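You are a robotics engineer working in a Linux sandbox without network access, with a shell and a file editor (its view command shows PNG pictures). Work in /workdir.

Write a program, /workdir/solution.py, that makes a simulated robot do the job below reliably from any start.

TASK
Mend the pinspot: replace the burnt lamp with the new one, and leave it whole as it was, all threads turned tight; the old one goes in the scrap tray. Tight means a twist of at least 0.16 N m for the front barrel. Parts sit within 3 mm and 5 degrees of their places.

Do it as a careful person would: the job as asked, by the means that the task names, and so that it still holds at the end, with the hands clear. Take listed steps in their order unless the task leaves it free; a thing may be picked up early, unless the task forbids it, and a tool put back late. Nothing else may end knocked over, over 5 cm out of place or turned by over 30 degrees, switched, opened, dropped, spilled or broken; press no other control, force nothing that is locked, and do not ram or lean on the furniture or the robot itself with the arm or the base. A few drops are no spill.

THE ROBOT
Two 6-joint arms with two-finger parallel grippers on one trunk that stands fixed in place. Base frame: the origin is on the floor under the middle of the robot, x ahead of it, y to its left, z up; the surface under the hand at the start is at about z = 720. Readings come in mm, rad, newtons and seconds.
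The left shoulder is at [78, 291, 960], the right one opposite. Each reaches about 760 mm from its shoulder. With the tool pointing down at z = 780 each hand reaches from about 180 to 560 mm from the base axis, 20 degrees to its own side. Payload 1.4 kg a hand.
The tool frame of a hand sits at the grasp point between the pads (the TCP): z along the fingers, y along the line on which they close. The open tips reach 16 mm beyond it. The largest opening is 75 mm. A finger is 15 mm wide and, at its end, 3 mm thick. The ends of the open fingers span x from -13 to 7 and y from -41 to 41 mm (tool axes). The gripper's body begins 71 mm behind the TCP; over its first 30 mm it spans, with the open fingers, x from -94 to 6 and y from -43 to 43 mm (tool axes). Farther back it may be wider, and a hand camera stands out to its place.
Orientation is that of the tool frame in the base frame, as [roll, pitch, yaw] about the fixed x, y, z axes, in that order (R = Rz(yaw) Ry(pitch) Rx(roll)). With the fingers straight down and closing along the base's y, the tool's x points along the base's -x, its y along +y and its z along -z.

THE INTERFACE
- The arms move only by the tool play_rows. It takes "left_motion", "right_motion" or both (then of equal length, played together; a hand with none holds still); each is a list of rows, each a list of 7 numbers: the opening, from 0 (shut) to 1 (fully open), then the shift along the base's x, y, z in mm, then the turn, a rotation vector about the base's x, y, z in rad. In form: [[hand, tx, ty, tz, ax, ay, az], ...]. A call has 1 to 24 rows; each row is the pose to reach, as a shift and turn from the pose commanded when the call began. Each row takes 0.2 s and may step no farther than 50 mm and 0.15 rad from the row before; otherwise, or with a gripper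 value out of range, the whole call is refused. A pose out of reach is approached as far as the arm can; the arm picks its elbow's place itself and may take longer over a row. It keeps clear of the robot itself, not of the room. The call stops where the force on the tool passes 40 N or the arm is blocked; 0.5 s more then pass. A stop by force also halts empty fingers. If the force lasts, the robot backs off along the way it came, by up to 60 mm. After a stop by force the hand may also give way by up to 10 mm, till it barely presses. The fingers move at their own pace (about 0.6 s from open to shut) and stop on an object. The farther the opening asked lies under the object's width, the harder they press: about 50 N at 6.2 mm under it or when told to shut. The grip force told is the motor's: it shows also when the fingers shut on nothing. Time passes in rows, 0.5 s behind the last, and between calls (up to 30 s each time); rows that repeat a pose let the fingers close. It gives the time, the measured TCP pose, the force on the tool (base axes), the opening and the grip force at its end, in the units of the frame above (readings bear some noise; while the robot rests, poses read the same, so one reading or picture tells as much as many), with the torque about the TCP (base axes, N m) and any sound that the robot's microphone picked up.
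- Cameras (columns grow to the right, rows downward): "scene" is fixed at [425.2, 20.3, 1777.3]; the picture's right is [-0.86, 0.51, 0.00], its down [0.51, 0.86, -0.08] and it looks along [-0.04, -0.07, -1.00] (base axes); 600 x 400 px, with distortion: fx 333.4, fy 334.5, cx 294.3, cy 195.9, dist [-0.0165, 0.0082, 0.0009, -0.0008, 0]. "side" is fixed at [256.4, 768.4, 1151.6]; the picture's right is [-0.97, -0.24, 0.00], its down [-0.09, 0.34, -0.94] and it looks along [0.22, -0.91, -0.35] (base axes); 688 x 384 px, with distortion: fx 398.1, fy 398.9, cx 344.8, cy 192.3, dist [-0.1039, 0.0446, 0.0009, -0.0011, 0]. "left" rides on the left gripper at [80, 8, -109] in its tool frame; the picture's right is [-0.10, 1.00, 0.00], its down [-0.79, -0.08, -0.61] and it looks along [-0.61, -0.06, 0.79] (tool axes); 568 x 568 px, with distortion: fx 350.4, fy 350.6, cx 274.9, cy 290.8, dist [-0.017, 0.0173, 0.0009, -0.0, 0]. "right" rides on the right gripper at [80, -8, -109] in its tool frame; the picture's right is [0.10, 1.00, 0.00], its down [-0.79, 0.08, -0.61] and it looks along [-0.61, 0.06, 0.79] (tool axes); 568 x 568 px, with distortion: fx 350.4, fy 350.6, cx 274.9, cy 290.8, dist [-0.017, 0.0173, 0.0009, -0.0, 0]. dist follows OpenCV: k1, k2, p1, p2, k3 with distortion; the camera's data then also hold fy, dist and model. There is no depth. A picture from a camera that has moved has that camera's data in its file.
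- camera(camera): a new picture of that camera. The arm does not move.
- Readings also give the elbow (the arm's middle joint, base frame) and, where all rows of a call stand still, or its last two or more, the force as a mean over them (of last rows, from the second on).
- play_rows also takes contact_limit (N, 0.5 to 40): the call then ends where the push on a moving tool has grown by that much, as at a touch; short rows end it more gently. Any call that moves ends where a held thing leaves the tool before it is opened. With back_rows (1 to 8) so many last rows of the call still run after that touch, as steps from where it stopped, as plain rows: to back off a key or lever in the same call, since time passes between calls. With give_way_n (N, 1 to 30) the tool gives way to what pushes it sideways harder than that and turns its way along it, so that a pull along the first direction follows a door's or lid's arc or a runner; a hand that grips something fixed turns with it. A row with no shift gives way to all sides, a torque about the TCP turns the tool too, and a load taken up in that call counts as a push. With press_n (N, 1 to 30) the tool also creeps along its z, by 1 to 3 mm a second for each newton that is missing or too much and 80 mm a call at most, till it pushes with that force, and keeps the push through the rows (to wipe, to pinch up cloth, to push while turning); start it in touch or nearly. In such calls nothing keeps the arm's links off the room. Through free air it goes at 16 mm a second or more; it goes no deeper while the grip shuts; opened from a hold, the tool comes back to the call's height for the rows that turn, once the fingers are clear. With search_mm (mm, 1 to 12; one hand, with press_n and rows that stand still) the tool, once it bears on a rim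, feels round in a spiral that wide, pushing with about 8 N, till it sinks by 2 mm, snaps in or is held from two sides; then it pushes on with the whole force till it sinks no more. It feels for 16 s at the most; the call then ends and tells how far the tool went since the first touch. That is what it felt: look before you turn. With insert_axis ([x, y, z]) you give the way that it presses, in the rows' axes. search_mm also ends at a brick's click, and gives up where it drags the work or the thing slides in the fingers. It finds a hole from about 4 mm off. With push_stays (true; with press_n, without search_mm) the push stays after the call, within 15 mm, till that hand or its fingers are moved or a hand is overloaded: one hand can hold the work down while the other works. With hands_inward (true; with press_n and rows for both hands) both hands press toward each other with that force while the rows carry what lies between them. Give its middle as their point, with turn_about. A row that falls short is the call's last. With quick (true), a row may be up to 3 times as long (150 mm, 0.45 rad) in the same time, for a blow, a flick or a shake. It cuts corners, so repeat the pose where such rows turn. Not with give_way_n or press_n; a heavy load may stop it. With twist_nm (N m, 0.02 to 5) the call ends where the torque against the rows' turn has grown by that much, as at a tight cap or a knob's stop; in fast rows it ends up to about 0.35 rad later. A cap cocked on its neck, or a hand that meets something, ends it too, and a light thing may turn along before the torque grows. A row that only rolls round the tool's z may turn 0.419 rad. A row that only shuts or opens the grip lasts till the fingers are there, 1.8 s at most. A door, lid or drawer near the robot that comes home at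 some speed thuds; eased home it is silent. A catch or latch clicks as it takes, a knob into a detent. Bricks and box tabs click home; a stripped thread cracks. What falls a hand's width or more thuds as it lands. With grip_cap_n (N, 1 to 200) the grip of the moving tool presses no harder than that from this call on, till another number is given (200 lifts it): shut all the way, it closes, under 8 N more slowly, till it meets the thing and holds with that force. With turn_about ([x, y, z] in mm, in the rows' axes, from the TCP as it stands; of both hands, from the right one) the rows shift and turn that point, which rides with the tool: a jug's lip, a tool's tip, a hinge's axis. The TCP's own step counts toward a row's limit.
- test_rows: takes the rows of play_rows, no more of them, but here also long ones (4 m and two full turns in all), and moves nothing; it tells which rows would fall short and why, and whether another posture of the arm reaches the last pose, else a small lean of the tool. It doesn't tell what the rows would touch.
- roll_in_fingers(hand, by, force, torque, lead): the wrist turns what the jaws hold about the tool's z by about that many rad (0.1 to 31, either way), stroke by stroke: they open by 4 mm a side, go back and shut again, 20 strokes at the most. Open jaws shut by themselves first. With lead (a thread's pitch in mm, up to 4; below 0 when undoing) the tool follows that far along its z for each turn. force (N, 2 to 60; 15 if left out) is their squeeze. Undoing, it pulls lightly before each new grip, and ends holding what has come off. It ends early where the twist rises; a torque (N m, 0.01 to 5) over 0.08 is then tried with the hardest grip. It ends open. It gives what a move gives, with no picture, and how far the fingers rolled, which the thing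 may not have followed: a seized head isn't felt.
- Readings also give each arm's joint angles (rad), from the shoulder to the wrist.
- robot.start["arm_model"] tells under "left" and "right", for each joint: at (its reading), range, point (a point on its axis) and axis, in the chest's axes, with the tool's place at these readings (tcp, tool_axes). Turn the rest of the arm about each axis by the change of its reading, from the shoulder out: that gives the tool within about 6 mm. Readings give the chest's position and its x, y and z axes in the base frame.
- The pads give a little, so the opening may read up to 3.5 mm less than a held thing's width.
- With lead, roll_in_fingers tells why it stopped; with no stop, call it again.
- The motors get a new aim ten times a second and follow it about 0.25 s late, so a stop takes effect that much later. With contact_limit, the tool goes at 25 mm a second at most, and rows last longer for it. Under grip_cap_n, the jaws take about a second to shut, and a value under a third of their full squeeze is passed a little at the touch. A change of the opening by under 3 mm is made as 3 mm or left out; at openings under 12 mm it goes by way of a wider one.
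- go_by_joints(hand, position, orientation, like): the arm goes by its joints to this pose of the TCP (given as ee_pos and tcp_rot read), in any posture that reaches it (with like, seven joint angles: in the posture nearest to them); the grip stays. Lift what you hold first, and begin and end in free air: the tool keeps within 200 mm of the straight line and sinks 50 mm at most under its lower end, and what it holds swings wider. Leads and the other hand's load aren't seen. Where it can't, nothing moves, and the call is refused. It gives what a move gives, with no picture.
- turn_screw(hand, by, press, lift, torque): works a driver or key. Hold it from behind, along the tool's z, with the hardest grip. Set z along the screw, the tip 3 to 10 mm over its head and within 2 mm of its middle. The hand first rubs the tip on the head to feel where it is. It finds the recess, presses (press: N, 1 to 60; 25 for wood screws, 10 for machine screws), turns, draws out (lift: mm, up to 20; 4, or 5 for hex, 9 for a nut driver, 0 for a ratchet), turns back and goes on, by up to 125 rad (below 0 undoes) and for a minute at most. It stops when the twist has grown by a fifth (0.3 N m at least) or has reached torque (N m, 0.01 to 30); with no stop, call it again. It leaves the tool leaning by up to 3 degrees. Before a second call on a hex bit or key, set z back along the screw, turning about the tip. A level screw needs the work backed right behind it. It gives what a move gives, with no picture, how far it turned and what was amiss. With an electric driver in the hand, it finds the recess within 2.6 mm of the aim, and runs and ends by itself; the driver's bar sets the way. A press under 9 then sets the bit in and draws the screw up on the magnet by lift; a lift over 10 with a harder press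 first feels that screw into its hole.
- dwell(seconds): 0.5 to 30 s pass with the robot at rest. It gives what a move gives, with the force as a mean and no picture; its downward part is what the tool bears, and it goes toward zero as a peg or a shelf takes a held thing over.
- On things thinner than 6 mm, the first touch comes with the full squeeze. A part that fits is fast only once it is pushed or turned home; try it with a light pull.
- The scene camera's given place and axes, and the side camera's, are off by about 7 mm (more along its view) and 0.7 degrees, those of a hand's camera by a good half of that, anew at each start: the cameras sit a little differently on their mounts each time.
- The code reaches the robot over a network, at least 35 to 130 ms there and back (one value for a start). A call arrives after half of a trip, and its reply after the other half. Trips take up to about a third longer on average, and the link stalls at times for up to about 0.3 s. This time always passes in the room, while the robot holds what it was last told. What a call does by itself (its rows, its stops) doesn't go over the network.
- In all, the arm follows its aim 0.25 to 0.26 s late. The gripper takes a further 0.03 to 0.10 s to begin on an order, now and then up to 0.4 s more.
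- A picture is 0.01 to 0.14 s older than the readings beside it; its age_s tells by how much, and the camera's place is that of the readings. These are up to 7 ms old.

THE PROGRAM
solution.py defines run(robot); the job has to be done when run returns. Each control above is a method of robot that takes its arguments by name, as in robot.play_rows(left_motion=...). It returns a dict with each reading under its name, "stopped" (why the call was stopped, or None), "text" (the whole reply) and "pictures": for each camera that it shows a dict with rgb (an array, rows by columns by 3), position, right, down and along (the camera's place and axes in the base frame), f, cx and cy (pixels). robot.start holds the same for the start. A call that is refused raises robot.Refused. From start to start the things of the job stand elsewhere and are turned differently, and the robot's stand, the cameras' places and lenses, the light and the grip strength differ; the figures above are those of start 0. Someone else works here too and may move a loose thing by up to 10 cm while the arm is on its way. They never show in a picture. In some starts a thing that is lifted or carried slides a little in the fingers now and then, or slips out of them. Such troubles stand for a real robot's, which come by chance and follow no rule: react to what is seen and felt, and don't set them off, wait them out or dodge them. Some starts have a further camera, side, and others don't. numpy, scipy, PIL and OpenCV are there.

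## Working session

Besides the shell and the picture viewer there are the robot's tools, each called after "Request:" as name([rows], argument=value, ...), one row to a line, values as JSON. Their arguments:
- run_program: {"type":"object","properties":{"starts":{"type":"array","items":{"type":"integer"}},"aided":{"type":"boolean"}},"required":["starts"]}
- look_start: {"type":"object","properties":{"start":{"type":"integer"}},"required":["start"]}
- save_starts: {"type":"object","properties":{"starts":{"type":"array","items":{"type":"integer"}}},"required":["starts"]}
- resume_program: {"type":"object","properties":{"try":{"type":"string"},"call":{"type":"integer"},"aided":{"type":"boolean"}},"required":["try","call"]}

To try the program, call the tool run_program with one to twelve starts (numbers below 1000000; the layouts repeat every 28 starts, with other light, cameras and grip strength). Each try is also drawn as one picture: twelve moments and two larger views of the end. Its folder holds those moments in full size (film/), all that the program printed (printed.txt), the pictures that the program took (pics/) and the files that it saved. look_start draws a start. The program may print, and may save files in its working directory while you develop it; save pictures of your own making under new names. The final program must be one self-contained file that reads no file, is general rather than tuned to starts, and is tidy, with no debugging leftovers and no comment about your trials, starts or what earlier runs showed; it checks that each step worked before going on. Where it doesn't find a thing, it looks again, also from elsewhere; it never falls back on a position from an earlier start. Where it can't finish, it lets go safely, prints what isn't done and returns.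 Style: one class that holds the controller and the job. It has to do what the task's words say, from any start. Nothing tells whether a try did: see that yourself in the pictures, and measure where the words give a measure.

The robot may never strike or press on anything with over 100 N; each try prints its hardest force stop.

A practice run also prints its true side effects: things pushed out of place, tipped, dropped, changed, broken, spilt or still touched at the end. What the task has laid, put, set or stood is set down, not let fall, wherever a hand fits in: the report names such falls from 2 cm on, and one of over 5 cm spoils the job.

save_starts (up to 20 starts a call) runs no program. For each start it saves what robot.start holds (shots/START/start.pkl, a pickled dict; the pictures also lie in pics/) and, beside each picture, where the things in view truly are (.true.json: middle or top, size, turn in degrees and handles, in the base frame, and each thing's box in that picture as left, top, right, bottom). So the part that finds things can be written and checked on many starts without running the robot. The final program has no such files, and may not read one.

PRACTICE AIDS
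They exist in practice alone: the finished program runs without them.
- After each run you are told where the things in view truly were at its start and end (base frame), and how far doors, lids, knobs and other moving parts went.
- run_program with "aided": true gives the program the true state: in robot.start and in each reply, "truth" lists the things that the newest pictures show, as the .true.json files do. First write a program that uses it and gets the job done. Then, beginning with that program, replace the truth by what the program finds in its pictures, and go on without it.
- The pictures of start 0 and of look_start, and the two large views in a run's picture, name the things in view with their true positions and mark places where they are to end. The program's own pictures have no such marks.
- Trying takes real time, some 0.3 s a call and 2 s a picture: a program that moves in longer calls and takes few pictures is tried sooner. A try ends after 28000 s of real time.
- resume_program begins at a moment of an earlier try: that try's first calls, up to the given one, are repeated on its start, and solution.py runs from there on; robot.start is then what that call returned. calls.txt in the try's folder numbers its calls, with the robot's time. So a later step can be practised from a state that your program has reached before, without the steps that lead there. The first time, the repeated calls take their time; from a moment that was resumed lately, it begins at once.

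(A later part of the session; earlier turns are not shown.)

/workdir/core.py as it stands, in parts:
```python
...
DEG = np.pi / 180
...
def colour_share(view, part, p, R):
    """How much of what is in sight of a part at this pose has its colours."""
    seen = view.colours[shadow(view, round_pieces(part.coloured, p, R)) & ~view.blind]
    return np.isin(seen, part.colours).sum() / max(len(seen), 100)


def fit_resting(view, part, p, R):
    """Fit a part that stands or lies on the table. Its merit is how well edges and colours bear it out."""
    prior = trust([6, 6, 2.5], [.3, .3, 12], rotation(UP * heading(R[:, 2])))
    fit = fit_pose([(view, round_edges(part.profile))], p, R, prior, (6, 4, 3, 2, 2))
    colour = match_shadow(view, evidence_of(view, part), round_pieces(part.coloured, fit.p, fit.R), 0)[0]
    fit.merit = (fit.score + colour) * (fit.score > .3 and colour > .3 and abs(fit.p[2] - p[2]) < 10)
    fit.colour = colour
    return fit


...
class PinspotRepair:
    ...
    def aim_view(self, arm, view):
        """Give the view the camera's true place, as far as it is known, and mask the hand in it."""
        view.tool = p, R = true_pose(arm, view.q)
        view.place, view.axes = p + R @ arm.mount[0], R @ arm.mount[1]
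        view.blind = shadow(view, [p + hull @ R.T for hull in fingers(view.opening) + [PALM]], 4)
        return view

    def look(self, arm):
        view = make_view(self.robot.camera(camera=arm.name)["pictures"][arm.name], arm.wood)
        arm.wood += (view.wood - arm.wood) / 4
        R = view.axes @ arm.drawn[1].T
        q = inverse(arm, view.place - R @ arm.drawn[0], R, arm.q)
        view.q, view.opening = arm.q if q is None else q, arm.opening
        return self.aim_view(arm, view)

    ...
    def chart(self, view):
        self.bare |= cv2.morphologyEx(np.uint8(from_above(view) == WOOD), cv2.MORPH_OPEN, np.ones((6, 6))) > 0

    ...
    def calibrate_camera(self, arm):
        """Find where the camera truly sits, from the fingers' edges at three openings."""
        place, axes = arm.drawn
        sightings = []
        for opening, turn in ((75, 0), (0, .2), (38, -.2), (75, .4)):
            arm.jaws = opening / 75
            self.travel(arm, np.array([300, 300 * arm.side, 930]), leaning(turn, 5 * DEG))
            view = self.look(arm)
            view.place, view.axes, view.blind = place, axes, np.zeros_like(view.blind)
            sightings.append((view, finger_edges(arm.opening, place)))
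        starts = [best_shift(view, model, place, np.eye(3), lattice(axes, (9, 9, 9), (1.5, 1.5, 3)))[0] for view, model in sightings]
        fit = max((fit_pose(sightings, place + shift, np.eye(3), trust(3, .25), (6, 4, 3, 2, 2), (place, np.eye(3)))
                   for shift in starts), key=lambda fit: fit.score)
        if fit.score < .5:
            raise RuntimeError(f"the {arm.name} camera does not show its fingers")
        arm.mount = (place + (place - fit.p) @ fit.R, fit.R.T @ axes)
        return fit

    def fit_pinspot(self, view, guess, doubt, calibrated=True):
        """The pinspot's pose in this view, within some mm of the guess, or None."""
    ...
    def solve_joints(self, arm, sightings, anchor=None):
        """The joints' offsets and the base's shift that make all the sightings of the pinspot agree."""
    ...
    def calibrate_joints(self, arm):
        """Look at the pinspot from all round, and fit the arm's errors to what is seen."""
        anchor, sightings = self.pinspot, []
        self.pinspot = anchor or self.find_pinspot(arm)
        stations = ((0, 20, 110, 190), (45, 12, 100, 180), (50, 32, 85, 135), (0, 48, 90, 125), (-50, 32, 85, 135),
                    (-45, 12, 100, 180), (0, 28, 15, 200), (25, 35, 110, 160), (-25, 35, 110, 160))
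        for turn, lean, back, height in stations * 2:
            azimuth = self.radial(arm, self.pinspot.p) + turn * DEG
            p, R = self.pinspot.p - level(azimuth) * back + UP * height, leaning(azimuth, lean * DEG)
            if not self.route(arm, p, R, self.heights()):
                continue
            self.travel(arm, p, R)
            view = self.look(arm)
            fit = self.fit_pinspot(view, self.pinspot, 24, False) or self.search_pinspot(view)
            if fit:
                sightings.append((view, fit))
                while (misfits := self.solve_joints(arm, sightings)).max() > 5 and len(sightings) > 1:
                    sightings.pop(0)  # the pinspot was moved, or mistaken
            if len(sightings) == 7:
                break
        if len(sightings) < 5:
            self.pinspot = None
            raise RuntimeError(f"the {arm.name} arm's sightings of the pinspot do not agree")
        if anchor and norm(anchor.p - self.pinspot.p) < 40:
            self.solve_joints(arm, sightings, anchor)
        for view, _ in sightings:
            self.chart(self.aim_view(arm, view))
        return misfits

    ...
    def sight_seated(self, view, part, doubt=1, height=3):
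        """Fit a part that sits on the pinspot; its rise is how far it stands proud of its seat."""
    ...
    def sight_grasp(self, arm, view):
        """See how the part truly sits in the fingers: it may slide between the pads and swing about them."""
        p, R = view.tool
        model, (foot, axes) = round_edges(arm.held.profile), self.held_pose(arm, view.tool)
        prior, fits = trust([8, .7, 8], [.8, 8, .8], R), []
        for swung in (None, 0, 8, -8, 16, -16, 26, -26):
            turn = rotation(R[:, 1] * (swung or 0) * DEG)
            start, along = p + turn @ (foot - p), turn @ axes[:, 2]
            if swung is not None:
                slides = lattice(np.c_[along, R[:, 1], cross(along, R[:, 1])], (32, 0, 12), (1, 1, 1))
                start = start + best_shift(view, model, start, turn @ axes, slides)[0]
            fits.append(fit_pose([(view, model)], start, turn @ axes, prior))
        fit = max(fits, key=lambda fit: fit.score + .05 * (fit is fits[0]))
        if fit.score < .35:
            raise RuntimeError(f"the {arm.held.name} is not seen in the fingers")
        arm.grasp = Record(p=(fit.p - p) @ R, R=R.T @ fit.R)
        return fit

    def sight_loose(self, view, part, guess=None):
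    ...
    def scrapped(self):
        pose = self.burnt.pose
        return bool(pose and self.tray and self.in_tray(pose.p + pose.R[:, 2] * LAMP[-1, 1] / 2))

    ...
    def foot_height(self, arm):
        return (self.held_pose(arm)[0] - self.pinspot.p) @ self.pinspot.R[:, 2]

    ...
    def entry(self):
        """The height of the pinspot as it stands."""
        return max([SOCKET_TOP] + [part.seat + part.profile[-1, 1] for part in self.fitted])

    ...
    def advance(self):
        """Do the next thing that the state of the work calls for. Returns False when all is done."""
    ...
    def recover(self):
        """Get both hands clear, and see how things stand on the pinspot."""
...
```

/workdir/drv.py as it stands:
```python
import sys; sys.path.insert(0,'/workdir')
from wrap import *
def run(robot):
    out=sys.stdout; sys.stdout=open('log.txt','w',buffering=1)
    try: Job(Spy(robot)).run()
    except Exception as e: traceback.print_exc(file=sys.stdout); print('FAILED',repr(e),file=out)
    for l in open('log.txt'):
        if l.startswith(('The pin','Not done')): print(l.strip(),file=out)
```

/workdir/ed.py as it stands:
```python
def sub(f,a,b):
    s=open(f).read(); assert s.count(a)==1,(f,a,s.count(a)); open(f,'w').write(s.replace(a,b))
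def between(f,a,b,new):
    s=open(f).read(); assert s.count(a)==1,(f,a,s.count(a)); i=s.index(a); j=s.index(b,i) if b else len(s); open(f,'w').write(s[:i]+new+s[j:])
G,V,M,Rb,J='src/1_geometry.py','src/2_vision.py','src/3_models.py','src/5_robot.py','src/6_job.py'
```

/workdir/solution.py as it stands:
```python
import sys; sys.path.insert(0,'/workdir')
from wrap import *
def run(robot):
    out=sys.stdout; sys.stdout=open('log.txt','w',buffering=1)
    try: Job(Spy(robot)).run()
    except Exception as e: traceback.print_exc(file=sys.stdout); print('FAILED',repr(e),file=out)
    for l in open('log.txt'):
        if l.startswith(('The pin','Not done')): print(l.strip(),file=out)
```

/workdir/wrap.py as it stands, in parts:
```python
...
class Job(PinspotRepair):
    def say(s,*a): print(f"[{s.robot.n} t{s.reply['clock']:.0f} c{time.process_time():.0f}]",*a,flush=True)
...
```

```bash
cd /workdir; sed -n 331,640p src/6_job.py
```

```text
            if self.reply["stopped"] and self.tighten(arm):
                self.let_go(arm)
                self.tight = True
                return
        raise RuntimeError("the front barrel does not come tight")

    def hold_down(self, arm, other):
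        """Press on the pinspot's plate with shut fingers. The hand lies on its side, to leave the other one room."""
        high, beside = self.heights(), other.p + hand_points(other.opening) @ other.R.T
        for tip, lean, turn in product(([-32, 34, 13], [-38, 42, 13]), (45, 38, 52, 32), (-60, -50, -70, -40, -80)):
            R = self.pinspot.R @ leaning(turn * DEG, lean * DEG) @ rotation(UP * np.pi / 2)
            p = self.pinspot.p + self.pinspot.R @ tip - R @ [-1.5, 0, 16]
            before = p - R[:, 2] * 60 + UP * 25
            if posture(arm, p, R, margin=.1) is not None and self.room(arm, [(p + UP * 4, R)], high, 0, 3) > 0 \
                    and norm(beside[:, None] - p - hand_points(0) @ R.T).min() > 22 and self.route(arm, before, R, high):
                break
        else:
            raise RuntimeError(f"the {arm.name} hand finds no room to hold the pinspot down")
        arm.jaws = 0
        self.travel(arm, before, R)
        self.move(arm, p + UP * 8, R, 10)
        self.settle(arm, p + UP * 8, R, 1.5, 2)
        self.move(arm, p - UP * 3, R, 5)
        for force in (3, 6, 9, 11):
            self.push(arm, -force)
        self.say('  hold', tip, turn, lean, arm.p - p, arm.force)
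        if arm.force[2] < 6 or abs(arm.p[2] - p[2]) > 10:
            raise RuntimeError(f"the {arm.name} hand does not bear on the pinspot's plate")

    def withdraw(self, arm):
        """Ease off, and draw the hand back from what it was at."""
        self.relax(arm)
        self.move(arm, arm.p - arm.R[:, 2] * 45 + UP * 25, pace=12)

    def unplug(self, arm):
        """Pull the lamp out of its socket while the other hand holds the pinspot down."""
        self.hold_down(self.left, arm)
        before = self.foot_height(arm)
        for force in np.arange(4, 30, 2.5):
            if self.foot_height(arm) > before + 8 or not self.push(arm, force):
                break
            self.say('  unplug', force, round(self.foot_height(arm) - before, 1), arm.force, arm.opening)
            self.check_hold(arm)
        if self.foot_height(arm) < before + 8 or arm.force[2] < -10:
            self.relax(arm)
            raise RuntimeError("the burnt lamp does not come out")
        self.withdraw(self.left)

    def plug_in(self, arm):
        """Press the lamp home until it snaps in. If that is not heard, try it with a light pull."""
        self.take(arm, self.lamp)
        for force in np.arange(6, 30, 2.5):
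            if self.snapped or not self.push(arm, -force):
                break
            self.say('  plug', force, round(self.foot_height(arm), 1), arm.force, arm.opening, self.snapped)
        if not self.snapped and self.comes_up(arm):
            self.lamp.arm = arm
            self.fitted.pop()
            raise RuntimeError("the new lamp does not snap in")
        self.plugged = True
        self.let_go(arm)

    def lift_off(self, arm):
        """Draw the held part straight up until its foot is seen to clear what stands on the pinspot."""
        clear = self.entry() + 22
        run = self.azimuths(arm, ((arm.held.seat, 0), (clear + 25, 0))) or [self.radial(arm, self.pinspot.p)]
        start, height = self.azimuth(arm), self.foot_height(arm) + 4
        end = np.clip(start, run[0], run[-1])
        arm.goal = arm.q
        self.sweep(arm, start, end, height, 4)
        for _ in range(3):
            arm.goal = arm.q
            self.move(arm, *self.on_axis(arm, max(clear, self.foot_height(arm)) + 4, end), 8)
            self.check_hold(arm)
            g = self.sight_grasp(arm, self.look(arm))
            self.say('  lifted', round(self.foot_height(arm) - self.entry(), 1), round(g.score, 2), arm.grasp.p, arm.grasp.R[:, 2] / DEG)
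            if self.foot_height(arm) > clear - 6:
                return
        raise RuntimeError(f"the {arm.held.name} does not come clear")

    def entry(self):
        """The height of the pinspot as it stands."""
        return max([SOCKET_TOP] + [part.seat + part.profile[-1, 1] for part in self.fitted])

    def line_up(self, arm, doubt):
        """Look how the held part and the pinspot truly stand."""
        view = self.look(arm)
        self.check_hold(arm)
        g = self.sight_grasp(arm, view)
        if arm.held is self.barrel:  # it hides most of the plate
            fit = self.sight_seated(self.past_load(arm, view), self.stack, doubt, doubt / 5)
            if fit.score < .5:
                raise RuntimeError("the lens tube is not where it was")
            self.pinspot.p = fit.p - self.pinspot.R[:, 2] * self.stack.seat
            self.say('  stack', round(fit.score, 2), round(fit.rise, 1))
        else:
            self.sight_pinspot(arm, view)
        self.say('  line up', self.held_pose(arm)[0] - self.pinspot.p, 'grasp', round(g.score, 2), arm.grasp.p, arm.grasp.R[:, 2] / DEG, 'pin', round(self.pinspot.score, 2), self.pinspot.count, self.pinspot.p, self.pinspot.R[:2, 2] / DEG)

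    def lower(self, arm, height, azimuth, aside=0, cant=0, step=6):
        """Lower the held part's foot to this height by steps, keeping it on its line, until it bears on something."""
        aim = (self.held_pose(arm, true_pose(arm, arm.goal))[0] - self.pinspot.p) @ self.pinspot.R[:, 2]
        now, drift, waits = self.foot_height(arm), np.zeros(3), 0
        while now > height:
            waiting = 0 < now - self.entry() < 8 and norm(drift) > 1 and waits < 3
            before, aim, waits = now, aim - (1 if waiting else step), waits + waiting
            self.move(arm, *self.on_axis(arm, aim, azimuth, aside + arm.lead, cant), 4 + step / 4)
            self.check_hold(arm)
            now = self.foot_height(arm)
            drift = self.held_pose(arm)[0] - self.pinspot.p - self.pinspot.R[:, 2] * now - aside
            arm.lead = np.clip(arm.lead - .6 * drift, -5, 5)
            self.say('    lower', round(now - self.entry(), 1), 'lag', round(now - aim, 1), 'drift', (drift @ rotation(UP * azimuth))[:2], arm.force)
            if before - now < 1.5 and (now - aim > 20 or arm.force[2] > 2 and now < self.entry() + 3):
                return False
        return True

    def enter(self, arm):
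        """Lower the held part into its place. It starts canted, so that its rim guides it like a chamfer."""
        part, entry = arm.held, self.entry()
        for sense in (1, -1):
            cant = sense * part.cant * DEG
            run = self.azimuths(arm, ((part.seat - 8, 0), (entry + 32, 0), (entry + 9, cant)))
            if len(run) > 4 + 3 * sense:
                break
        else:
            raise RuntimeError(f"the {arm.name} arm does not reach the pinspot")
        azimuth = run[len(run) // 2]
        self.travel(arm, *self.on_axis(arm, entry + 32, azimuth))
        self.line_up(arm, 5)
        for short, side in ((1, 0), (1.5, 0), (1.2, 1.2), (1.2, -1.2), (.5, 0), (2, 0)):
            arm.goal = arm.q
            self.move(arm, *self.on_axis(arm, entry + 18, azimuth), 8)
            self.line_up(arm, 1)
            across = cross(UP, level(azimuth)) * side
            aside = across - level(azimuth) * sense * short * part.short
            self.settle(arm, *self.on_axis(arm, entry + 15, azimuth, aside, cant), 1.5, 3)
            arm.goal, arm.lead = arm.q, np.zeros(3)
            if self.lower(arm, entry - part.dip, azimuth, aside, cant, 5):
                self.lower(arm, entry - part.dip - 5, azimuth, across, cant / 2)
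                if self.lower(arm, part.seat + part.proud + 12, azimuth, step=10):
                    self.lower(arm, part.seat - 3, azimuth)
                if self.foot_height(arm) > part.seat + part.proud - 2:
                    self.rock(arm)
                    self.lower(arm, part.seat - 3, azimuth, step=4)
                if self.foot_height(arm) < part.seat + part.proud:
                    return
            self.relax(arm)
        raise RuntimeError(f"the {part.name} does not go into its place")

    # ------------------------------------------------------------ the job

    def prepare(self, arm):
        """Calibrate the arm and chart its half of the table."""
        self.calibrate_camera(arm)
        m = self.calibrate_joints(arm)
        for _, view in zip(range(4), self.survey(arm)):
            self.chart(view)
            self.sight_tray(view)
            self.block = find_block(view) or self.block
        arm.calibrated = True
        self.say(arm.name, 'ready', arm.offsets / DEG, m, self.pinspot.p)

    def remove(self, arm, part):
        self.take(arm, part)
        if part is self.barrel:
            self.unscrew(arm)
        elif part.profile is LAMP:
            self.unplug(arm)
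        self.fitted.pop()
        self.lift_off(arm)

    def fetch(self, arm, part):
        """Take a part up from the table."""
        self.take(arm, part)
        part.pose = None
        self.move(arm, arm.p + UP * 35, pace=10)
        self.check_hold(arm)

    def scrap(self, arm):
        for distance in (300, 380):
            view = self.tray and self.look_at(arm, self.tray.p, distance, self.radial(arm, self.tray.p), (5, 20, 35))
            if view and self.sight_tray(self.past_load(arm, view)):
                break
        else:
            if not any(self.sight_tray(self.past_load(arm, view)) for view in self.survey(arm)):
                raise RuntimeError("the scrap tray is nowhere in sight")
        radial = self.radial(arm, self.tray.p)
        self.set_down(arm, [(self.tray.p + UP * 4 - level(radial + turn * DEG) * back, radial + turn * DEG, tilt)
                            for tilt in (LAMP_LIES, -LAMP_LIES, np.pi, 60 * DEG, 45 * DEG, 0)
                            for back in (0, 12) for turn in (0, 30, -30, 60, -60, 85, -85)])
        self.say('  scrapped', self.burnt.pose and (self.burnt.pose.p, round(self.burnt.pose.merit, 2)), self.scrapped())

    def install(self, arm):
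        part = arm.held
        self.snapped = False
        self.enter(arm)
        self.fitted.append(part)
        self.let_go(arm)
        view = self.look(arm)
        self.pinspot = self.fit_pinspot(view, self.pinspot, 4) or self.pinspot
        fit = self.sight_seated(view, part)
        self.say('  seated', round(fit.score, 2), fit.count, round(fit.rise, 1), round(colour_share(view, part, fit.p, fit.R), 2))

    def advance(self):
        """Do the next thing that the state of the work calls for. Returns False when all is done."""
        lost = [part for part in self.parts if not (part.pose or part in self.fitted or part is part.arm.held)]
        if not self.left.calibrated:
            self.prepare(self.use(self.left))
        elif lost:
            self.search(self.use(lost[0].arm), lost[0])
        elif not self.right.calibrated:
            self.prepare(self.use(self.right))
        elif self.burnt in self.fitted:
            if self.right.held:
                self.park(self.use(self.right))
            else:
                self.remove(self.use(self.right), self.fitted[-1])
        elif not self.scrapped():
            if self.right.held:
                self.scrap(self.use(self.right))
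            else:
                self.fetch(self.use(self.right), self.burnt)
        elif self.lamp in self.fitted and not self.plugged:
            self.plug_in(self.use(self.left if self.pinspot.p[1] > 0 else self.right))
        elif len(self.fitted) < 3:
            part = (self.lamp, self.stack, self.barrel)[len(self.fitted)]
            arm = self.use(part.arm)
            if not arm.held:
                self.fetch(arm, part)
            elif arm.regrip:
                self.park(arm)
            else:
                self.install(arm)
        elif not self.tight:
            self.screw_on(self.use(self.right))
        else:
            self.retire(self.right)
            return False
        return True

    def review_pinspot(self, arm):
        """Look where the pinspot stands now. Returns the view."""
        for turn in (0, .6, -.6, None, 0, .6):
            if turn is None:
                self.pinspot = self.find_pinspot(arm)
                continue
            view = self.look_at(arm, self.pinspot.p + UP * 70, 250 + 40 * bool(arm.held), self.radial(arm, self.pinspot.p) + turn, (25, 40, 10))
            view = view and self.past_load(arm, view)
            fit = view and (self.fit_pinspot(view, self.pinspot, 12) or self.search_pinspot(view))
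            if fit:
                self.pinspot = self.fit_pinspot(view, fit, 6) or fit
                return view
        raise RuntimeError("the pinspot is nowhere in sight")

    def get_clear(self, arm):
        """After a setback, bring the hand into the clear. Returns the part that it has lost, if any."""
        part = arm.held
        self.relax(arm)
        if part and arm.opening > 10:
            arm.regrip = True
            on_pinspot = norm((self.held_pose(arm)[0] - self.pinspot.p)[:2]) < 25
            if part in self.fitted or on_pinspot and self.foot_height(arm) < part.seat + part.proud:
                self.fitted += [part] * (part not in self.fitted)
                self.let_go(arm)
            elif on_pinspot and self.foot_height(arm) < self.entry() + 10:
                self.lift_off(arm)
            return None
        if arm.jaws == 0 and arm.opening > 3:
            self.set_jaws(arm, min(arm.opening + 18, 75))
        arm.held, arm.regrip = None, False
        if self.room(arm, [(arm.p, arm.R)], self.heights()) < 15:
            self.withdraw(arm)
        return part

    def recover(self):
        """Get both hands clear, and see how things stand on the pinspot."""
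        lost = [self.get_clear(arm) for arm in (self.left, self.right) if not arm.retired]
        arm = self.use(self.working)
        if arm.calibrated:
            view = self.review_pinspot(arm)
            for part in lost:
                if part and part not in self.fitted:
                    fit, part.pose = self.sight_seated(view, part), None
                    self.say('  fell back?', round(fit.score, 2), fit.count, round(fit.rise, 1), round(colour_share(view, part, fit.p, fit.R), 2))
                    if fit.score > .55:
                        self.fitted.append(part)

    def run(self):
        setbacks, upset = 0, False
        while setbacks < 6:
            try:
                if upset:
                    self.recover()
                upset = False
                if not self.advance():
                    print("The pinspot is mended.")
                    return
            except (RuntimeError, self.robot.Refused) as trouble:
                print(f"Setback: {trouble}.")
                setbacks, upset = setbacks + 1, True


def run(robot):
    PinspotRepair(robot).run()
```

```bash
cd /workdir; cp -r src src_ctx5; cat > e3.py <<'EOF'
from ed import *
sub(J,"""        arm.grasp = Record(p=(fit.p - p) @ R, R=R.T @ fit.R)
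        return fit
""","""        arm.grasp = Record(p=(fit.p - p) @ R, R=R.T @ fit.R)
        self.say('  grasp', round(fit.score, 2), arm.grasp.p, arm.grasp.R[:, 2] / DEG)
""")
sub(J,"""            g = self.sight_grasp(arm, self.look(arm))
            self.say('  lifted', round(self.foot_height(arm) - self.entry(), 1), round(g.score, 2), arm.grasp.p, arm.grasp.R[:, 2] / DEG)
""","""            self.sight_grasp(arm, self.look(arm))
            self.say('  lifted', round(self.foot_height(arm) - self.entry(), 1))
""")
sub(J,"        g = self.sight_grasp(arm, view)\n","        self.sight_grasp(arm, view)\n")
sub(J,"'grasp', round(g.score, 2), arm.grasp.p, arm.grasp.R[:, 2] / DEG, 'pin'","'pin'")
sub(J,"        m = self.calibrate_joints(arm)\n","        self.calibrate_joints(arm)\n")
sub(J,"arm.offsets / DEG, m, self.pinspot.p)","arm.offsets / DEG, self.pinspot.p)")
sub(Rb,"""            self.chart(self.aim_view(arm, view))
        return misfits""","""            self.chart(self.aim_view(arm, view))""")
sub(Rb,"while (misfits := self.solve_joints(arm, sightings)).max() > 5","while self.solve_joints(arm, sightings).max() > 5")
sub(Rb,"""fit.R.T @ axes)
        return fit
""","""fit.R.T @ axes)
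""")
sub(M,"    fit.colour = colour\n","")
between(J,"    def run(self):","def run(robot)",'''    def give_up(self):
        """Set down what is held, take the hands away, and tell what is left to do."""
        for arm in (self.working, self.left, self.right):
            for step in (self.get_clear, self.park, self.get_clear, self.retire):
                try:
                    if arm.held or step != self.park:
                        step(arm)
                except (RuntimeError, self.robot.Refused) as trouble:
                    print(f"Setback: {trouble}.")
        tasks = {"taking the burnt lamp out": self.burnt not in self.fitted, "scrapping it": self.scrapped(),
                 "plugging the new lamp in": self.plugged, "putting the lens tube back": self.plugged and self.stack in self.fitted,
                 "screwing the front barrel on tight": self.tight}
        print("Not done: " + ", ".join(task for task, done in tasks.items() if not done) + ".")

    def run(self):
        setbacks, upset = 0, False
        for _ in range(80):
            try:
                if upset:
                    self.recover()
                upset = False
                if not self.advance():
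                    print("The pinspot is mended.")
                    return
            except (RuntimeError, self.robot.Refused) as trouble:
                print(f"Setback: {trouble}.")
                setbacks, upset = setbacks + 1, True
                if setbacks > 10:
                    break
        self.give_up()


''')
sub(J,"""        view = self.look(arm)
        self.pinspot = self.fit_pinspot(view, self.pinspot, 4) or self.pinspot
        fit = self.sight_seated(view, part)
        self.say('  seated', round(fit.score, 2), fit.count, round(fit.rise, 1), round(colour_share(view, part, fit.p, fit.R), 2))
""","""        view = self.look(arm)
        self.pinspot = self.fit_pinspot(view, self.pinspot, 4) or self.pinspot
        fit = self.sight_seated(view, part)
        self.say('  seated', round(fit.score, 2), fit.count, round(fit.rise, 1), round(colour_share(view, part, fit.p, fit.R), 2))
        if fit.score < .3:
            raise RuntimeError(f"the {part.name} is not seen in its place")
""")
EOF
python3 e3.py
cat > build.sh <<'EOF'
#!/bin/sh
cd /workdir && cat src/[0-9]*.py > core.py && grep -v 'self\.say(' core.py > final.py && python3 -c "import final"
EOF
./build.sh; grep -n "say" final.py; cp final.py solution.py; wc solution.py
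```

```text
 1544 10155 78447 solution.py
```

Request:
run_program(starts=[21,22,23,26], aided=false)

```text
start 21: the program ran to its end; ended at 919 s after 445 calls; force stops 0; side effects: none; picture: runs/043_start21/film.png
truly, at the start (base frame, mm): amber filter lens middle [505.0, 30.0, 848.0], turned -90.0 degrees; new lamp middle [406.0, 195.0, 734.0], turned -162.0 degrees; front barrel middle [505.0, 30.0, 826.0], turned -90.0 degrees; scrap tray top [467.0, -158.0, 724.0], turned -114.0 degrees; pinspot body middle [505.0, 30.0, 758.0], turned -90.0 degrees; scrap tray middle [467.0, -158.0, 736.0], turned -114.0 degrees
truly, at the end (base frame, mm): lens tube middle [504.0, 29.0, 817.0], turned -93.0 degrees; amber filter lens middle [505.0, 29.0, 848.0], turned -96.0 degrees; new lamp middle [505.0, 30.0, 804.0], turned -167.0 degrees; front barrel middle [505.0, 30.0, 826.0], turned -147.0 degrees; burnt lamp middle [459.0, -146.0, 738.0], turned -178.0 degrees; scrap tray top [467.0, -158.0, 724.0], turned -114.0 degrees; scrap tray middle [467.0, -158.0, 736.0], turned -114.0 degrees
The pinspot is mended.

start 22: the program ran to its end; ended at 855 s after 437 calls; force stops 0; side effects: none; picture: runs/043_start22/film.png
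truly, at the start (base frame, mm): amber filter lens middle [455.0, 30.0, 848.0], turned -90.0 degrees; new lamp middle [303.0, 311.0, 734.0], turned -118.0 degrees; front barrel middle [455.0, 30.0, 826.0], turned -90.0 degrees; scrap tray top [517.0, -248.0, 724.0], turned -85.0 degrees; lamp block middle [404.0, 207.0, 729.0], turned -101.0 degrees; pinspot body middle [455.0, 30.0, 758.0], turned -90.0 degrees; scrap tray middle [517.0, -248.0, 736.0], turned -85.0 degrees
truly, at the end (base frame, mm): lens tube middle [455.0, 30.0, 817.0], turned -93.0 degrees; amber filter lens middle [455.0, 29.0, 848.0], turned -91.0 degrees; new lamp middle [455.0, 30.0, 804.0], turned 157.0 degrees; front barrel middle [455.0, 30.0, 826.0], turned -65.0 degrees; burnt lamp middle [508.0, -256.0, 738.0], turned -48.0 degrees; scrap tray top [517.0, -248.0, 724.0], turned -85.0 degrees; lamp block middle [404.0, 207.0, 729.0], turned -101.0 degrees; scrap tray middle [517.0, -248.0, 736.0], turned -85.0 degrees
The pinspot is mended.

start 23: the program ran to its end; ended at 962 s after 470 calls; force stops 0; side effects: none; picture: runs/043_start23/film.png
truly, at the start (base frame, mm): amber filter lens middle [505.0, 30.0, 848.0], turned -90.0 degrees; new lamp middle [363.0, 112.0, 734.0], turned 174.0 degrees; front barrel middle [505.0, 30.0, 826.0], turned -90.0 degrees; scrap tray top [459.0, -229.0, 724.0], turned -129.0 degrees; pinspot body middle [505.0, 30.0, 758.0], turned -90.0 degrees; scrap tray middle [459.0, -229.0, 736.0], turned -129.0 degrees; lamp block middle [478.0, 349.0, 729.0], turned -78.0 degrees
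truly, at the end (base frame, mm): lens tube middle [505.0, 31.0, 817.0], turned -96.0 degrees; amber filter lens middle [505.0, 31.0, 848.0], turned -96.0 degrees; new lamp middle [505.0, 30.0, 804.0], turned 177.0 degrees; front barrel middle [505.0, 30.0, 826.0], turned -131.0 degrees; burnt lamp middle [454.0, -249.0, 737.0], turned -47.0 degrees; scrap tray top [459.0, -229.0, 724.0], turned -129.0 degrees; lamp block middle [478.0, 349.0, 729.0], turned -78.0 degrees; scrap tray middle [459.0, -229.0, 736.0], turned -129.0 degrees
Setback: the left arm was stopped in row 8 (left hand): the arm was blocked (hand on something outside); the commanded pose is now the measured one.
The pinspot is mended.

start 26: the program ran to its end; ended at 938 s after 472 calls; force stops 0; side effects: none; picture: runs/043_start26/film.png
truly, at the start (base frame, mm): amber filter lens middle [455.0, 30.0, 848.0], turned -90.0 degrees; new lamp middle [409.0, 187.0, 734.0], turned -151.0 degrees; front barrel middle [455.0, 30.0, 826.0], turned -90.0 degrees; scrap tray top [437.0, -250.0, 724.0], turned -93.0 degrees; pinspot body middle [455.0, 30.0, 758.0], turned -90.0 degrees; scrap tray middle [437.0, -250.0, 736.0], turned -93.0 degrees; lamp block middle [626.0, 285.0, 729.0], turned -118.0 degrees
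truly, at the end (base frame, mm): lens tube middle [456.0, 30.0, 817.0], turned -81.0 degrees; amber filter lens middle [455.0, 30.0, 848.0], turned -79.0 degrees; new lamp middle [455.0, 30.0, 804.0], turned 113.0 degrees; front barrel middle [455.0, 30.0, 826.0], turned -83.0 degrees; burnt lamp middle [447.0, -244.0, 737.0], turned 137.0 degrees; scrap tray top [439.0, -249.0, 724.0], turned -93.0 degrees; scrap tray middle [439.0, -249.0, 736.0], turned -93.0 degrees
The pinspot is mended.
```

```bash
cd /workdir; cp solution.py fallback_043.py; ls runs/043_start23; cat runs/043_start23/printed.txt; grep -n -i "blocked\|stopped" runs/043_start23/calls.txt | cut -c1-300; head -5 runs/043_start23/calls.txt | cut -c1-300
```

```text
calls.txt
film
film.png
pics
printed.txt
solution.py
Setback: the left arm was stopped in row 8 (left hand): the arm was blocked (hand on something outside); the commanded pose is now the measured one.
The pinspot is mended.
1 3.5 s play_rows
2 6.5 s play_rows
3 6.7 s camera
4 8.8 s play_rows
5 8.8 s camera
```

View /workdir/runs/043_start23/film.png

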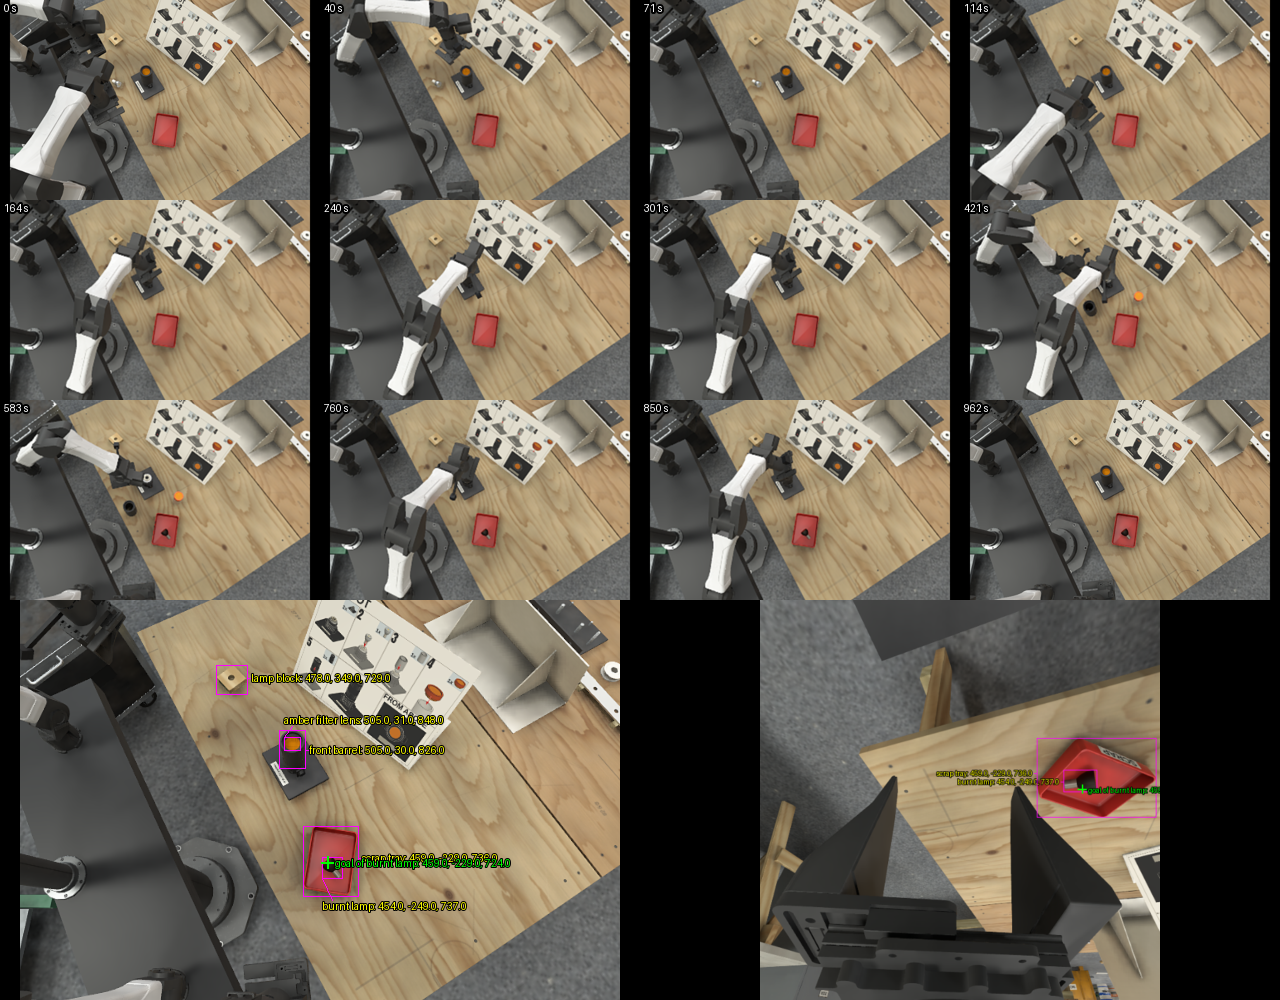

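```bash
cd /workdir; cp drv.py solution.py
```

```text
(no output)
```

Request:
run_program(starts=[23,8,13,27,28,29,30,31,32,33,34,35], aided=true)

```text
start 23: the program ran to its end; ended at 559 s after 285 calls; force stops 0; side effects: ps lamp is still touched; picture: runs/044_start23/film.png
truly, at the start (base frame, mm): amber filter lens middle [505.0, 30.0, 848.0], turned -90.0 degrees; new lamp middle [363.0, 112.0, 734.0], turned 174.0 degrees; front barrel middle [505.0, 30.0, 826.0], turned -90.0 degrees; scrap tray top [459.0, -229.0, 724.0], turned -129.0 degrees; pinspot body middle [505.0, 30.0, 758.0], turned -90.0 degrees; scrap tray middle [459.0, -229.0, 736.0], turned -129.0 degrees; lamp block middle [478.0, 349.0, 729.0], turned -78.0 degrees
truly, at the end (base frame, mm): lens tube middle [592.0, -123.0, 747.0], turned -110.0 degrees; amber filter lens middle [593.0, -123.0, 778.0], turned -111.0 degrees; new lamp middle [212.0, 392.0, 937.0], turned -122.0 degrees; front barrel middle [369.0, -64.0, 766.0], turned -93.0 degrees; burnt lamp middle [453.0, -241.0, 737.0], turned -48.0 degrees; scrap tray top [459.0, -229.0, 724.0], turned -129.0 degrees; lamp block middle [478.0, 349.0, 729.0], turned -78.0 degrees; scrap tray middle [459.0, -229.0, 736.0], turned -129.0 degrees
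Not done: plugging the new lamp in, putting the lens tube back, screwing the front barrel on tight.

start 8: the program ran to its end; ended at 548 s after 280 calls; force stops 0; side effects: ps lamp is still touched; picture: runs/044_start8/film.png
truly, at the start (base frame, mm): amber filter lens middle [455.0, 30.0, 848.0], turned -90.0 degrees; new lamp middle [618.0, 90.0, 734.0], turned -52.0 degrees; front barrel middle [455.0, 30.0, 826.0], turned -90.0 degrees; scrap tray top [460.0, -256.0, 724.0], turned -82.0 degrees; pinspot body middle [455.0, 30.0, 758.0], turned -90.0 degrees; scrap tray middle [460.0, -256.0, 736.0], turned -82.0 degrees; lamp block middle [595.0, 304.0, 729.0], turned -106.0 degrees
truly, at the end (base frame, mm): lens tube middle [440.0, -111.0, 747.0], turned -57.0 degrees; amber filter lens middle [440.0, -110.0, 778.0], turned -58.0 degrees; new lamp middle [269.0, 407.0, 946.0], turned 111.0 degrees; front barrel middle [343.0, -113.0, 766.0], turned -81.0 degrees; burnt lamp middle [449.0, -255.0, 738.0], turned -168.0 degrees; scrap tray top [460.0, -256.0, 724.0], turned -82.0 degrees; scrap tray middle [460.0, -256.0, 736.0], turned -82.0 degrees; lamp block middle [595.0, 304.0, 729.0], turned -106.0 degrees
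Not done: plugging the new lamp in, putting the lens tube back, screwing the front barrel on tight.

start 13: the program ran to its end; ended at 880 s after 446 calls; force stops 0; side effects: none; picture: runs/044_start13/film.png
truly, at the start (base frame, mm): amber filter lens middle [505.0, -70.0, 848.0], turned -90.0 degrees; new lamp middle [377.0, 82.0, 734.0], turned -5.0 degrees; front barrel middle [505.0, -70.0, 826.0], turned -90.0 degrees; scrap tray top [450.0, -357.0, 724.0], turned -88.0 degrees; pinspot body middle [505.0, -70.0, 758.0], turned -90.0 degrees; scrap tray middle [450.0, -357.0, 736.0], turned -88.0 degrees
truly, at the end (base frame, mm): lens tube middle [505.0, -70.0, 817.0], turned -89.0 degrees; amber filter lens middle [504.0, -70.0, 848.0], turned -87.0 degrees; new lamp middle [505.0, -70.0, 804.0], turned 135.0 degrees; front barrel middle [505.0, -70.0, 826.0], turned -78.0 degrees; burnt lamp middle [441.0, -359.0, 737.0], turned -172.0 degrees; scrap tray top [450.0, -357.0, 724.0], turned -88.0 degrees; scrap tray middle [450.0, -357.0, 736.0], turned -88.0 degrees
The pinspot is mended.

start 27: the program ran to its end; ended at 514 s after 270 calls; force stops 0; side effects: none; picture: runs/044_start27/film.png
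truly, at the start (base frame, mm): amber filter lens middle [505.0, 30.0, 848.0], turned -90.0 degrees; new lamp middle [397.0, 363.0, 733.0], turned -167.0 degrees; front barrel middle [505.0, 30.0, 826.0], turned -90.0 degrees; scrap tray top [644.0, -264.0, 724.0], turned -94.0 degrees; lamp block middle [439.0, 334.0, 729.0], turned -76.0 degrees; pinspot body middle [505.0, 30.0, 758.0], turned -90.0 degrees
truly, at the end (base frame, mm): lens tube middle [371.0, -33.0, 747.0], turned -86.0 degrees; amber filter lens middle [372.0, -32.0, 778.0], turned -85.0 degrees; new lamp middle [397.0, 363.0, 733.0], turned -167.0 degrees; front barrel middle [450.0, -125.0, 766.0], turned -153.0 degrees; burnt lamp middle [633.0, -288.0, 747.0], turned -150.0 degrees; scrap tray top [644.0, -264.0, 724.0], turned -94.0 degrees; lamp block middle [439.0, 334.0, 729.0], turned -76.0 degrees
Not done: plugging the new lamp in, putting the lens tube back, screwing the front barrel on tight.

start 28: the program ran to its end; ended at 872 s after 443 calls; force stops 0; side effects: none; picture: runs/044_start28/film.png
truly, at the start (base frame, mm): amber filter lens middle [405.0, 30.0, 848.0], turned -90.0 degrees; new lamp middle [422.0, 278.0, 734.0], turned -62.0 degrees; front barrel middle [405.0, 30.0, 826.0], turned -90.0 degrees; scrap tray top [408.0, -300.0, 724.0], turned -52.0 degrees; pinspot body middle [405.0, 30.0, 758.0], turned -90.0 degrees; scrap tray middle [408.0, -300.0, 736.0], turned -52.0 degrees; lamp block middle [326.0, 314.0, 729.0], turned -77.0 degrees
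truly, at the end (base frame, mm): lens tube middle [404.0, 29.0, 817.0], turned -92.0 degrees; amber filter lens middle [404.0, 30.0, 848.0], turned -91.0 degrees; new lamp middle [405.0, 30.0, 804.0], turned 152.0 degrees; front barrel middle [405.0, 30.0, 826.0], turned -78.0 degrees; burnt lamp middle [403.0, -289.0, 738.0], turned -85.0 degrees; scrap tray top [408.0, -300.0, 724.0], turned -52.0 degrees; lamp block middle [326.0, 314.0, 729.0], turned -77.0 degrees; scrap tray middle [408.0, -300.0, 736.0], turned -52.0 degrees
The pinspot is mended.

start 29: the program ran to its end; ended at 544 s after 275 calls; force stops 0; side effects: ps lamp is still touched; picture: runs/044_start29/film.png
truly, at the start (base frame, mm): amber filter lens middle [455.0, -20.0, 848.0], turned -90.0 degrees; new lamp middle [438.0, 264.0, 733.0], turned 97.0 degrees; front barrel middle [455.0, -20.0, 826.0], turned -90.0 degrees; scrap tray top [390.0, -321.0, 724.0], turned -61.0 degrees; scrap tray middle [390.0, -321.0, 736.0], turned -61.0 degrees; lamp block middle [398.0, 225.0, 729.0], turned -118.0 degrees; pinspot body middle [455.0, -20.0, 758.0], turned -90.0 degrees; pinspot leaflet middle [679.0, -52.0, 853.0], turned -94.0 degrees
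truly, at the end (base frame, mm): lens tube middle [344.0, -159.0, 747.0], turned -105.0 degrees; amber filter lens middle [344.0, -160.0, 778.0], turned -106.0 degrees; new lamp middle [254.0, 406.0, 948.0], turned -180.0 degrees; front barrel middle [474.0, -182.0, 766.0], turned -89.0 degrees; burnt lamp middle [383.0, -290.0, 738.0], turned -176.0 degrees; scrap tray top [389.0, -321.0, 724.0], turned -61.0 degrees; scrap tray middle [389.0, -321.0, 736.0], turned -61.0 degrees; lamp block middle [397.0, 224.0, 729.0], turned -119.0 degrees
Not done: plugging the new lamp in, putting the lens tube back, screwing the front barrel on tight.

start 30: the program ran to its end; ended at 899 s after 455 calls; force stops 0; side effects: none; picture: runs/044_start30/film.png
truly, at the start (base frame, mm): amber filter lens middle [455.0, -20.0, 848.0], turned -90.0 degrees; new lamp middle [523.0, 154.0, 734.0], turned 116.0 degrees; front barrel middle [455.0, -20.0, 826.0], turned -90.0 degrees; scrap tray top [459.0, -298.0, 724.0], turned -62.0 degrees; lamp block middle [383.0, 156.0, 729.0], turned -62.0 degrees; pinspot body middle [455.0, -20.0, 758.0], turned -90.0 degrees; scrap tray middle [459.0, -298.0, 736.0], turned -62.0 degrees
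truly, at the end (base frame, mm): lens tube middle [455.0, -19.0, 817.0], turned -93.0 degrees; amber filter lens middle [454.0, -20.0, 848.0], turned -92.0 degrees; new lamp middle [455.0, -20.0, 804.0], turned 133.0 degrees; front barrel middle [455.0, -20.0, 826.0], turned -77.0 degrees; burnt lamp middle [449.0, -292.0, 738.0], turned -80.0 degrees; scrap tray top [459.0, -298.0, 724.0], turned -62.0 degrees; scrap tray middle [459.0, -298.0, 736.0], turned -62.0 degrees; lamp block middle [383.0, 156.0, 729.0], turned -62.0 degrees
The pinspot is mended.

start 31: the program ran to its end; ended at 957 s after 484 calls; force stops 0; side effects: none; picture: runs/044_start31/film.png
truly, at the start (base frame, mm): amber filter lens middle [455.0, -20.0, 848.0], turned -90.0 degrees; new lamp middle [574.0, 183.0, 733.0], turned -162.0 degrees; front barrel middle [455.0, -20.0, 826.0], turned -90.0 degrees; scrap tray top [347.0, -197.0, 724.0], turned -93.0 degrees; pinspot body middle [455.0, -20.0, 758.0], turned -90.0 degrees; scrap tray middle [347.0, -197.0, 736.0], turned -93.0 degrees; lamp block middle [490.0, 154.0, 729.0], turned -90.0 degrees
truly, at the end (base frame, mm): lens tube middle [454.0, -20.0, 817.0], turned -92.0 degrees; amber filter lens middle [454.0, -19.0, 848.0], turned -90.0 degrees; new lamp middle [455.0, -20.0, 804.0], turned 149.0 degrees; front barrel middle [455.0, -20.0, 826.0], turned -70.0 degrees; burnt lamp middle [351.0, -203.0, 738.0], turned -31.0 degrees; scrap tray top [347.0, -197.0, 724.0], turned -93.0 degrees; scrap tray middle [347.0, -197.0, 736.0], turned -93.0 degrees; lamp block middle [490.0, 154.0, 729.0], turned -90.0 degrees
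The pinspot is mended.

start 32: the program ran to its end; ended at 524 s after 282 calls; force stops 0; side effects: ps lamp is still touched; picture: runs/044_start32/film.png
truly, at the start (base frame, mm): amber filter lens middle [355.0, 30.0, 848.0], turned -90.0 degrees; new lamp middle [411.0, 350.0, 734.0], turned 86.0 degrees; front barrel middle [355.0, 30.0, 826.0], turned -90.0 degrees; scrap tray top [283.0, -200.0, 724.0], turned -95.0 degrees; lamp block middle [280.0, 180.0, 729.0], turned -79.0 degrees; pinspot body middle [355.0, 30.0, 758.0], turned -90.0 degrees; scrap tray middle [283.0, -200.0, 736.0], turned -95.0 degrees; pinspot leaflet middle [577.0, 121.0, 853.0], turned -90.0 degrees
truly, at the end (base frame, mm): lens tube middle [464.0, -259.0, 747.0], turned -131.0 degrees; amber filter lens middle [464.0, -259.0, 778.0], turned -131.0 degrees; new lamp middle [255.0, 407.0, 946.0], turned 107.0 degrees; front barrel middle [442.0, -147.0, 766.0], turned -99.0 degrees; burnt lamp middle [283.0, -219.0, 737.0], turned -27.0 degrees; scrap tray top [283.0, -200.0, 724.0], turned -95.0 degrees; scrap tray middle [283.0, -200.0, 736.0], turned -95.0 degrees; lamp block middle [280.0, 180.0, 729.0], turned -79.0 degrees; pinspot body middle [355.0, 30.0, 758.0], turned -90.0 degrees
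Not done: plugging the new lamp in, putting the lens tube back, screwing the front barrel on tight.

start 33: the program ran to its end; ended at 811 s after 402 calls; force stops 0; side effects: none; picture: runs/044_start33/film.png
truly, at the start (base frame, mm): amber filter lens middle [505.0, 30.0, 848.0], turned -90.0 degrees; new lamp middle [447.0, 225.0, 733.0], turned 120.0 degrees; front barrel middle [505.0, 30.0, 826.0], turned -90.0 degrees; scrap tray top [445.0, -190.0, 724.0], turned -113.0 degrees; pinspot body middle [505.0, 30.0, 758.0], turned -90.0 degrees; scrap tray middle [445.0, -190.0, 736.0], turned -113.0 degrees; lamp block middle [516.0, 350.0, 729.0], turned -121.0 degrees
truly, at the end (base frame, mm): lens tube middle [447.0, -362.0, 747.0], turned -139.0 degrees; amber filter lens middle [448.0, -362.0, 778.0], turned -140.0 degrees; new lamp middle [583.0, -5.0, 749.0], turned -37.0 degrees; front barrel middle [374.0, -44.0, 766.0], turned -36.0 degrees; burnt lamp middle [447.0, -177.0, 738.0], turned 170.0 degrees; scrap tray top [447.0, -190.0, 724.0], turned -113.0 degrees; lamp block middle [516.0, 350.0, 729.0], turned -121.0 degrees; scrap tray middle [447.0, -190.0, 736.0], turned -113.0 degrees
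Not done: plugging the new lamp in, putting the lens tube back, screwing the front barrel on tight.

start 34: the program ran to its end; ended at 530 s after 275 calls; force stops 0; side effects: ps lamp is still touched; picture: runs/044_start34/film.png
truly, at the start (base frame, mm): amber filter lens middle [505.0, -70.0, 848.0], turned -90.0 degrees; new lamp middle [396.0, 46.0, 734.0], turned -113.0 degrees; front barrel middle [505.0, -70.0, 826.0], turned -90.0 degrees; scrap tray top [452.0, -355.0, 724.0], turned -91.0 degrees; scrap tray middle [452.0, -355.0, 736.0], turned -91.0 degrees; pinspot body middle [505.0, -70.0, 758.0], turned -90.0 degrees; lamp block middle [477.0, 256.0, 729.0], turned -90.0 degrees
truly, at the end (base frame, mm): lens tube middle [581.0, -226.0, 747.0], turned -109.0 degrees; amber filter lens middle [581.0, -226.0, 778.0], turned -109.0 degrees; new lamp middle [258.0, 404.0, 947.0], turned -57.0 degrees; front barrel middle [385.0, -198.0, 766.0], turned -77.0 degrees; burnt lamp middle [450.0, -350.0, 738.0], turned 160.0 degrees; scrap tray top [455.0, -355.0, 724.0], turned -90.0 degrees; scrap tray middle [455.0, -355.0, 736.0], turned -90.0 degrees; lamp block middle [477.0, 256.0, 729.0], turned -90.0 degrees
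Not done: plugging the new lamp in, putting the lens tube back, screwing the front barrel on tight.

start 35: the program ran to its end; ended at 936 s after 455 calls; force stops 0; side effects: none; picture: runs/044_start35/film.png
truly, at the start (base frame, mm): amber filter lens middle [505.0, 30.0, 848.0], turned -90.0 degrees; new lamp middle [495.0, 205.0, 734.0], turned -145.0 degrees; front barrel middle [505.0, 30.0, 826.0], turned -90.0 degrees; scrap tray top [400.0, -177.0, 724.0], turned -86.0 degrees; scrap tray middle [400.0, -177.0, 736.0], turned -86.0 degrees; pinspot body middle [505.0, 30.0, 758.0], turned -90.0 degrees; lamp block middle [517.0, 294.0, 729.0], turned -99.0 degrees
truly, at the end (base frame, mm): lens tube middle [506.0, 30.0, 817.0], turned -90.0 degrees; amber filter lens middle [506.0, 30.0, 848.0], turned -89.0 degrees; new lamp middle [505.0, 30.0, 804.0], turned 125.0 degrees; front barrel middle [505.0, 30.0, 826.0], turned -141.0 degrees; burnt lamp middle [406.0, -181.0, 738.0], turned 173.0 degrees; scrap tray top [401.0, -177.0, 724.0], turned -85.0 degrees; scrap tray middle [401.0, -177.0, 736.0], turned -85.0 degrees; lamp block middle [517.0, 294.0, 729.0], turned -99.0 degrees
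The pinspot is mended.
```

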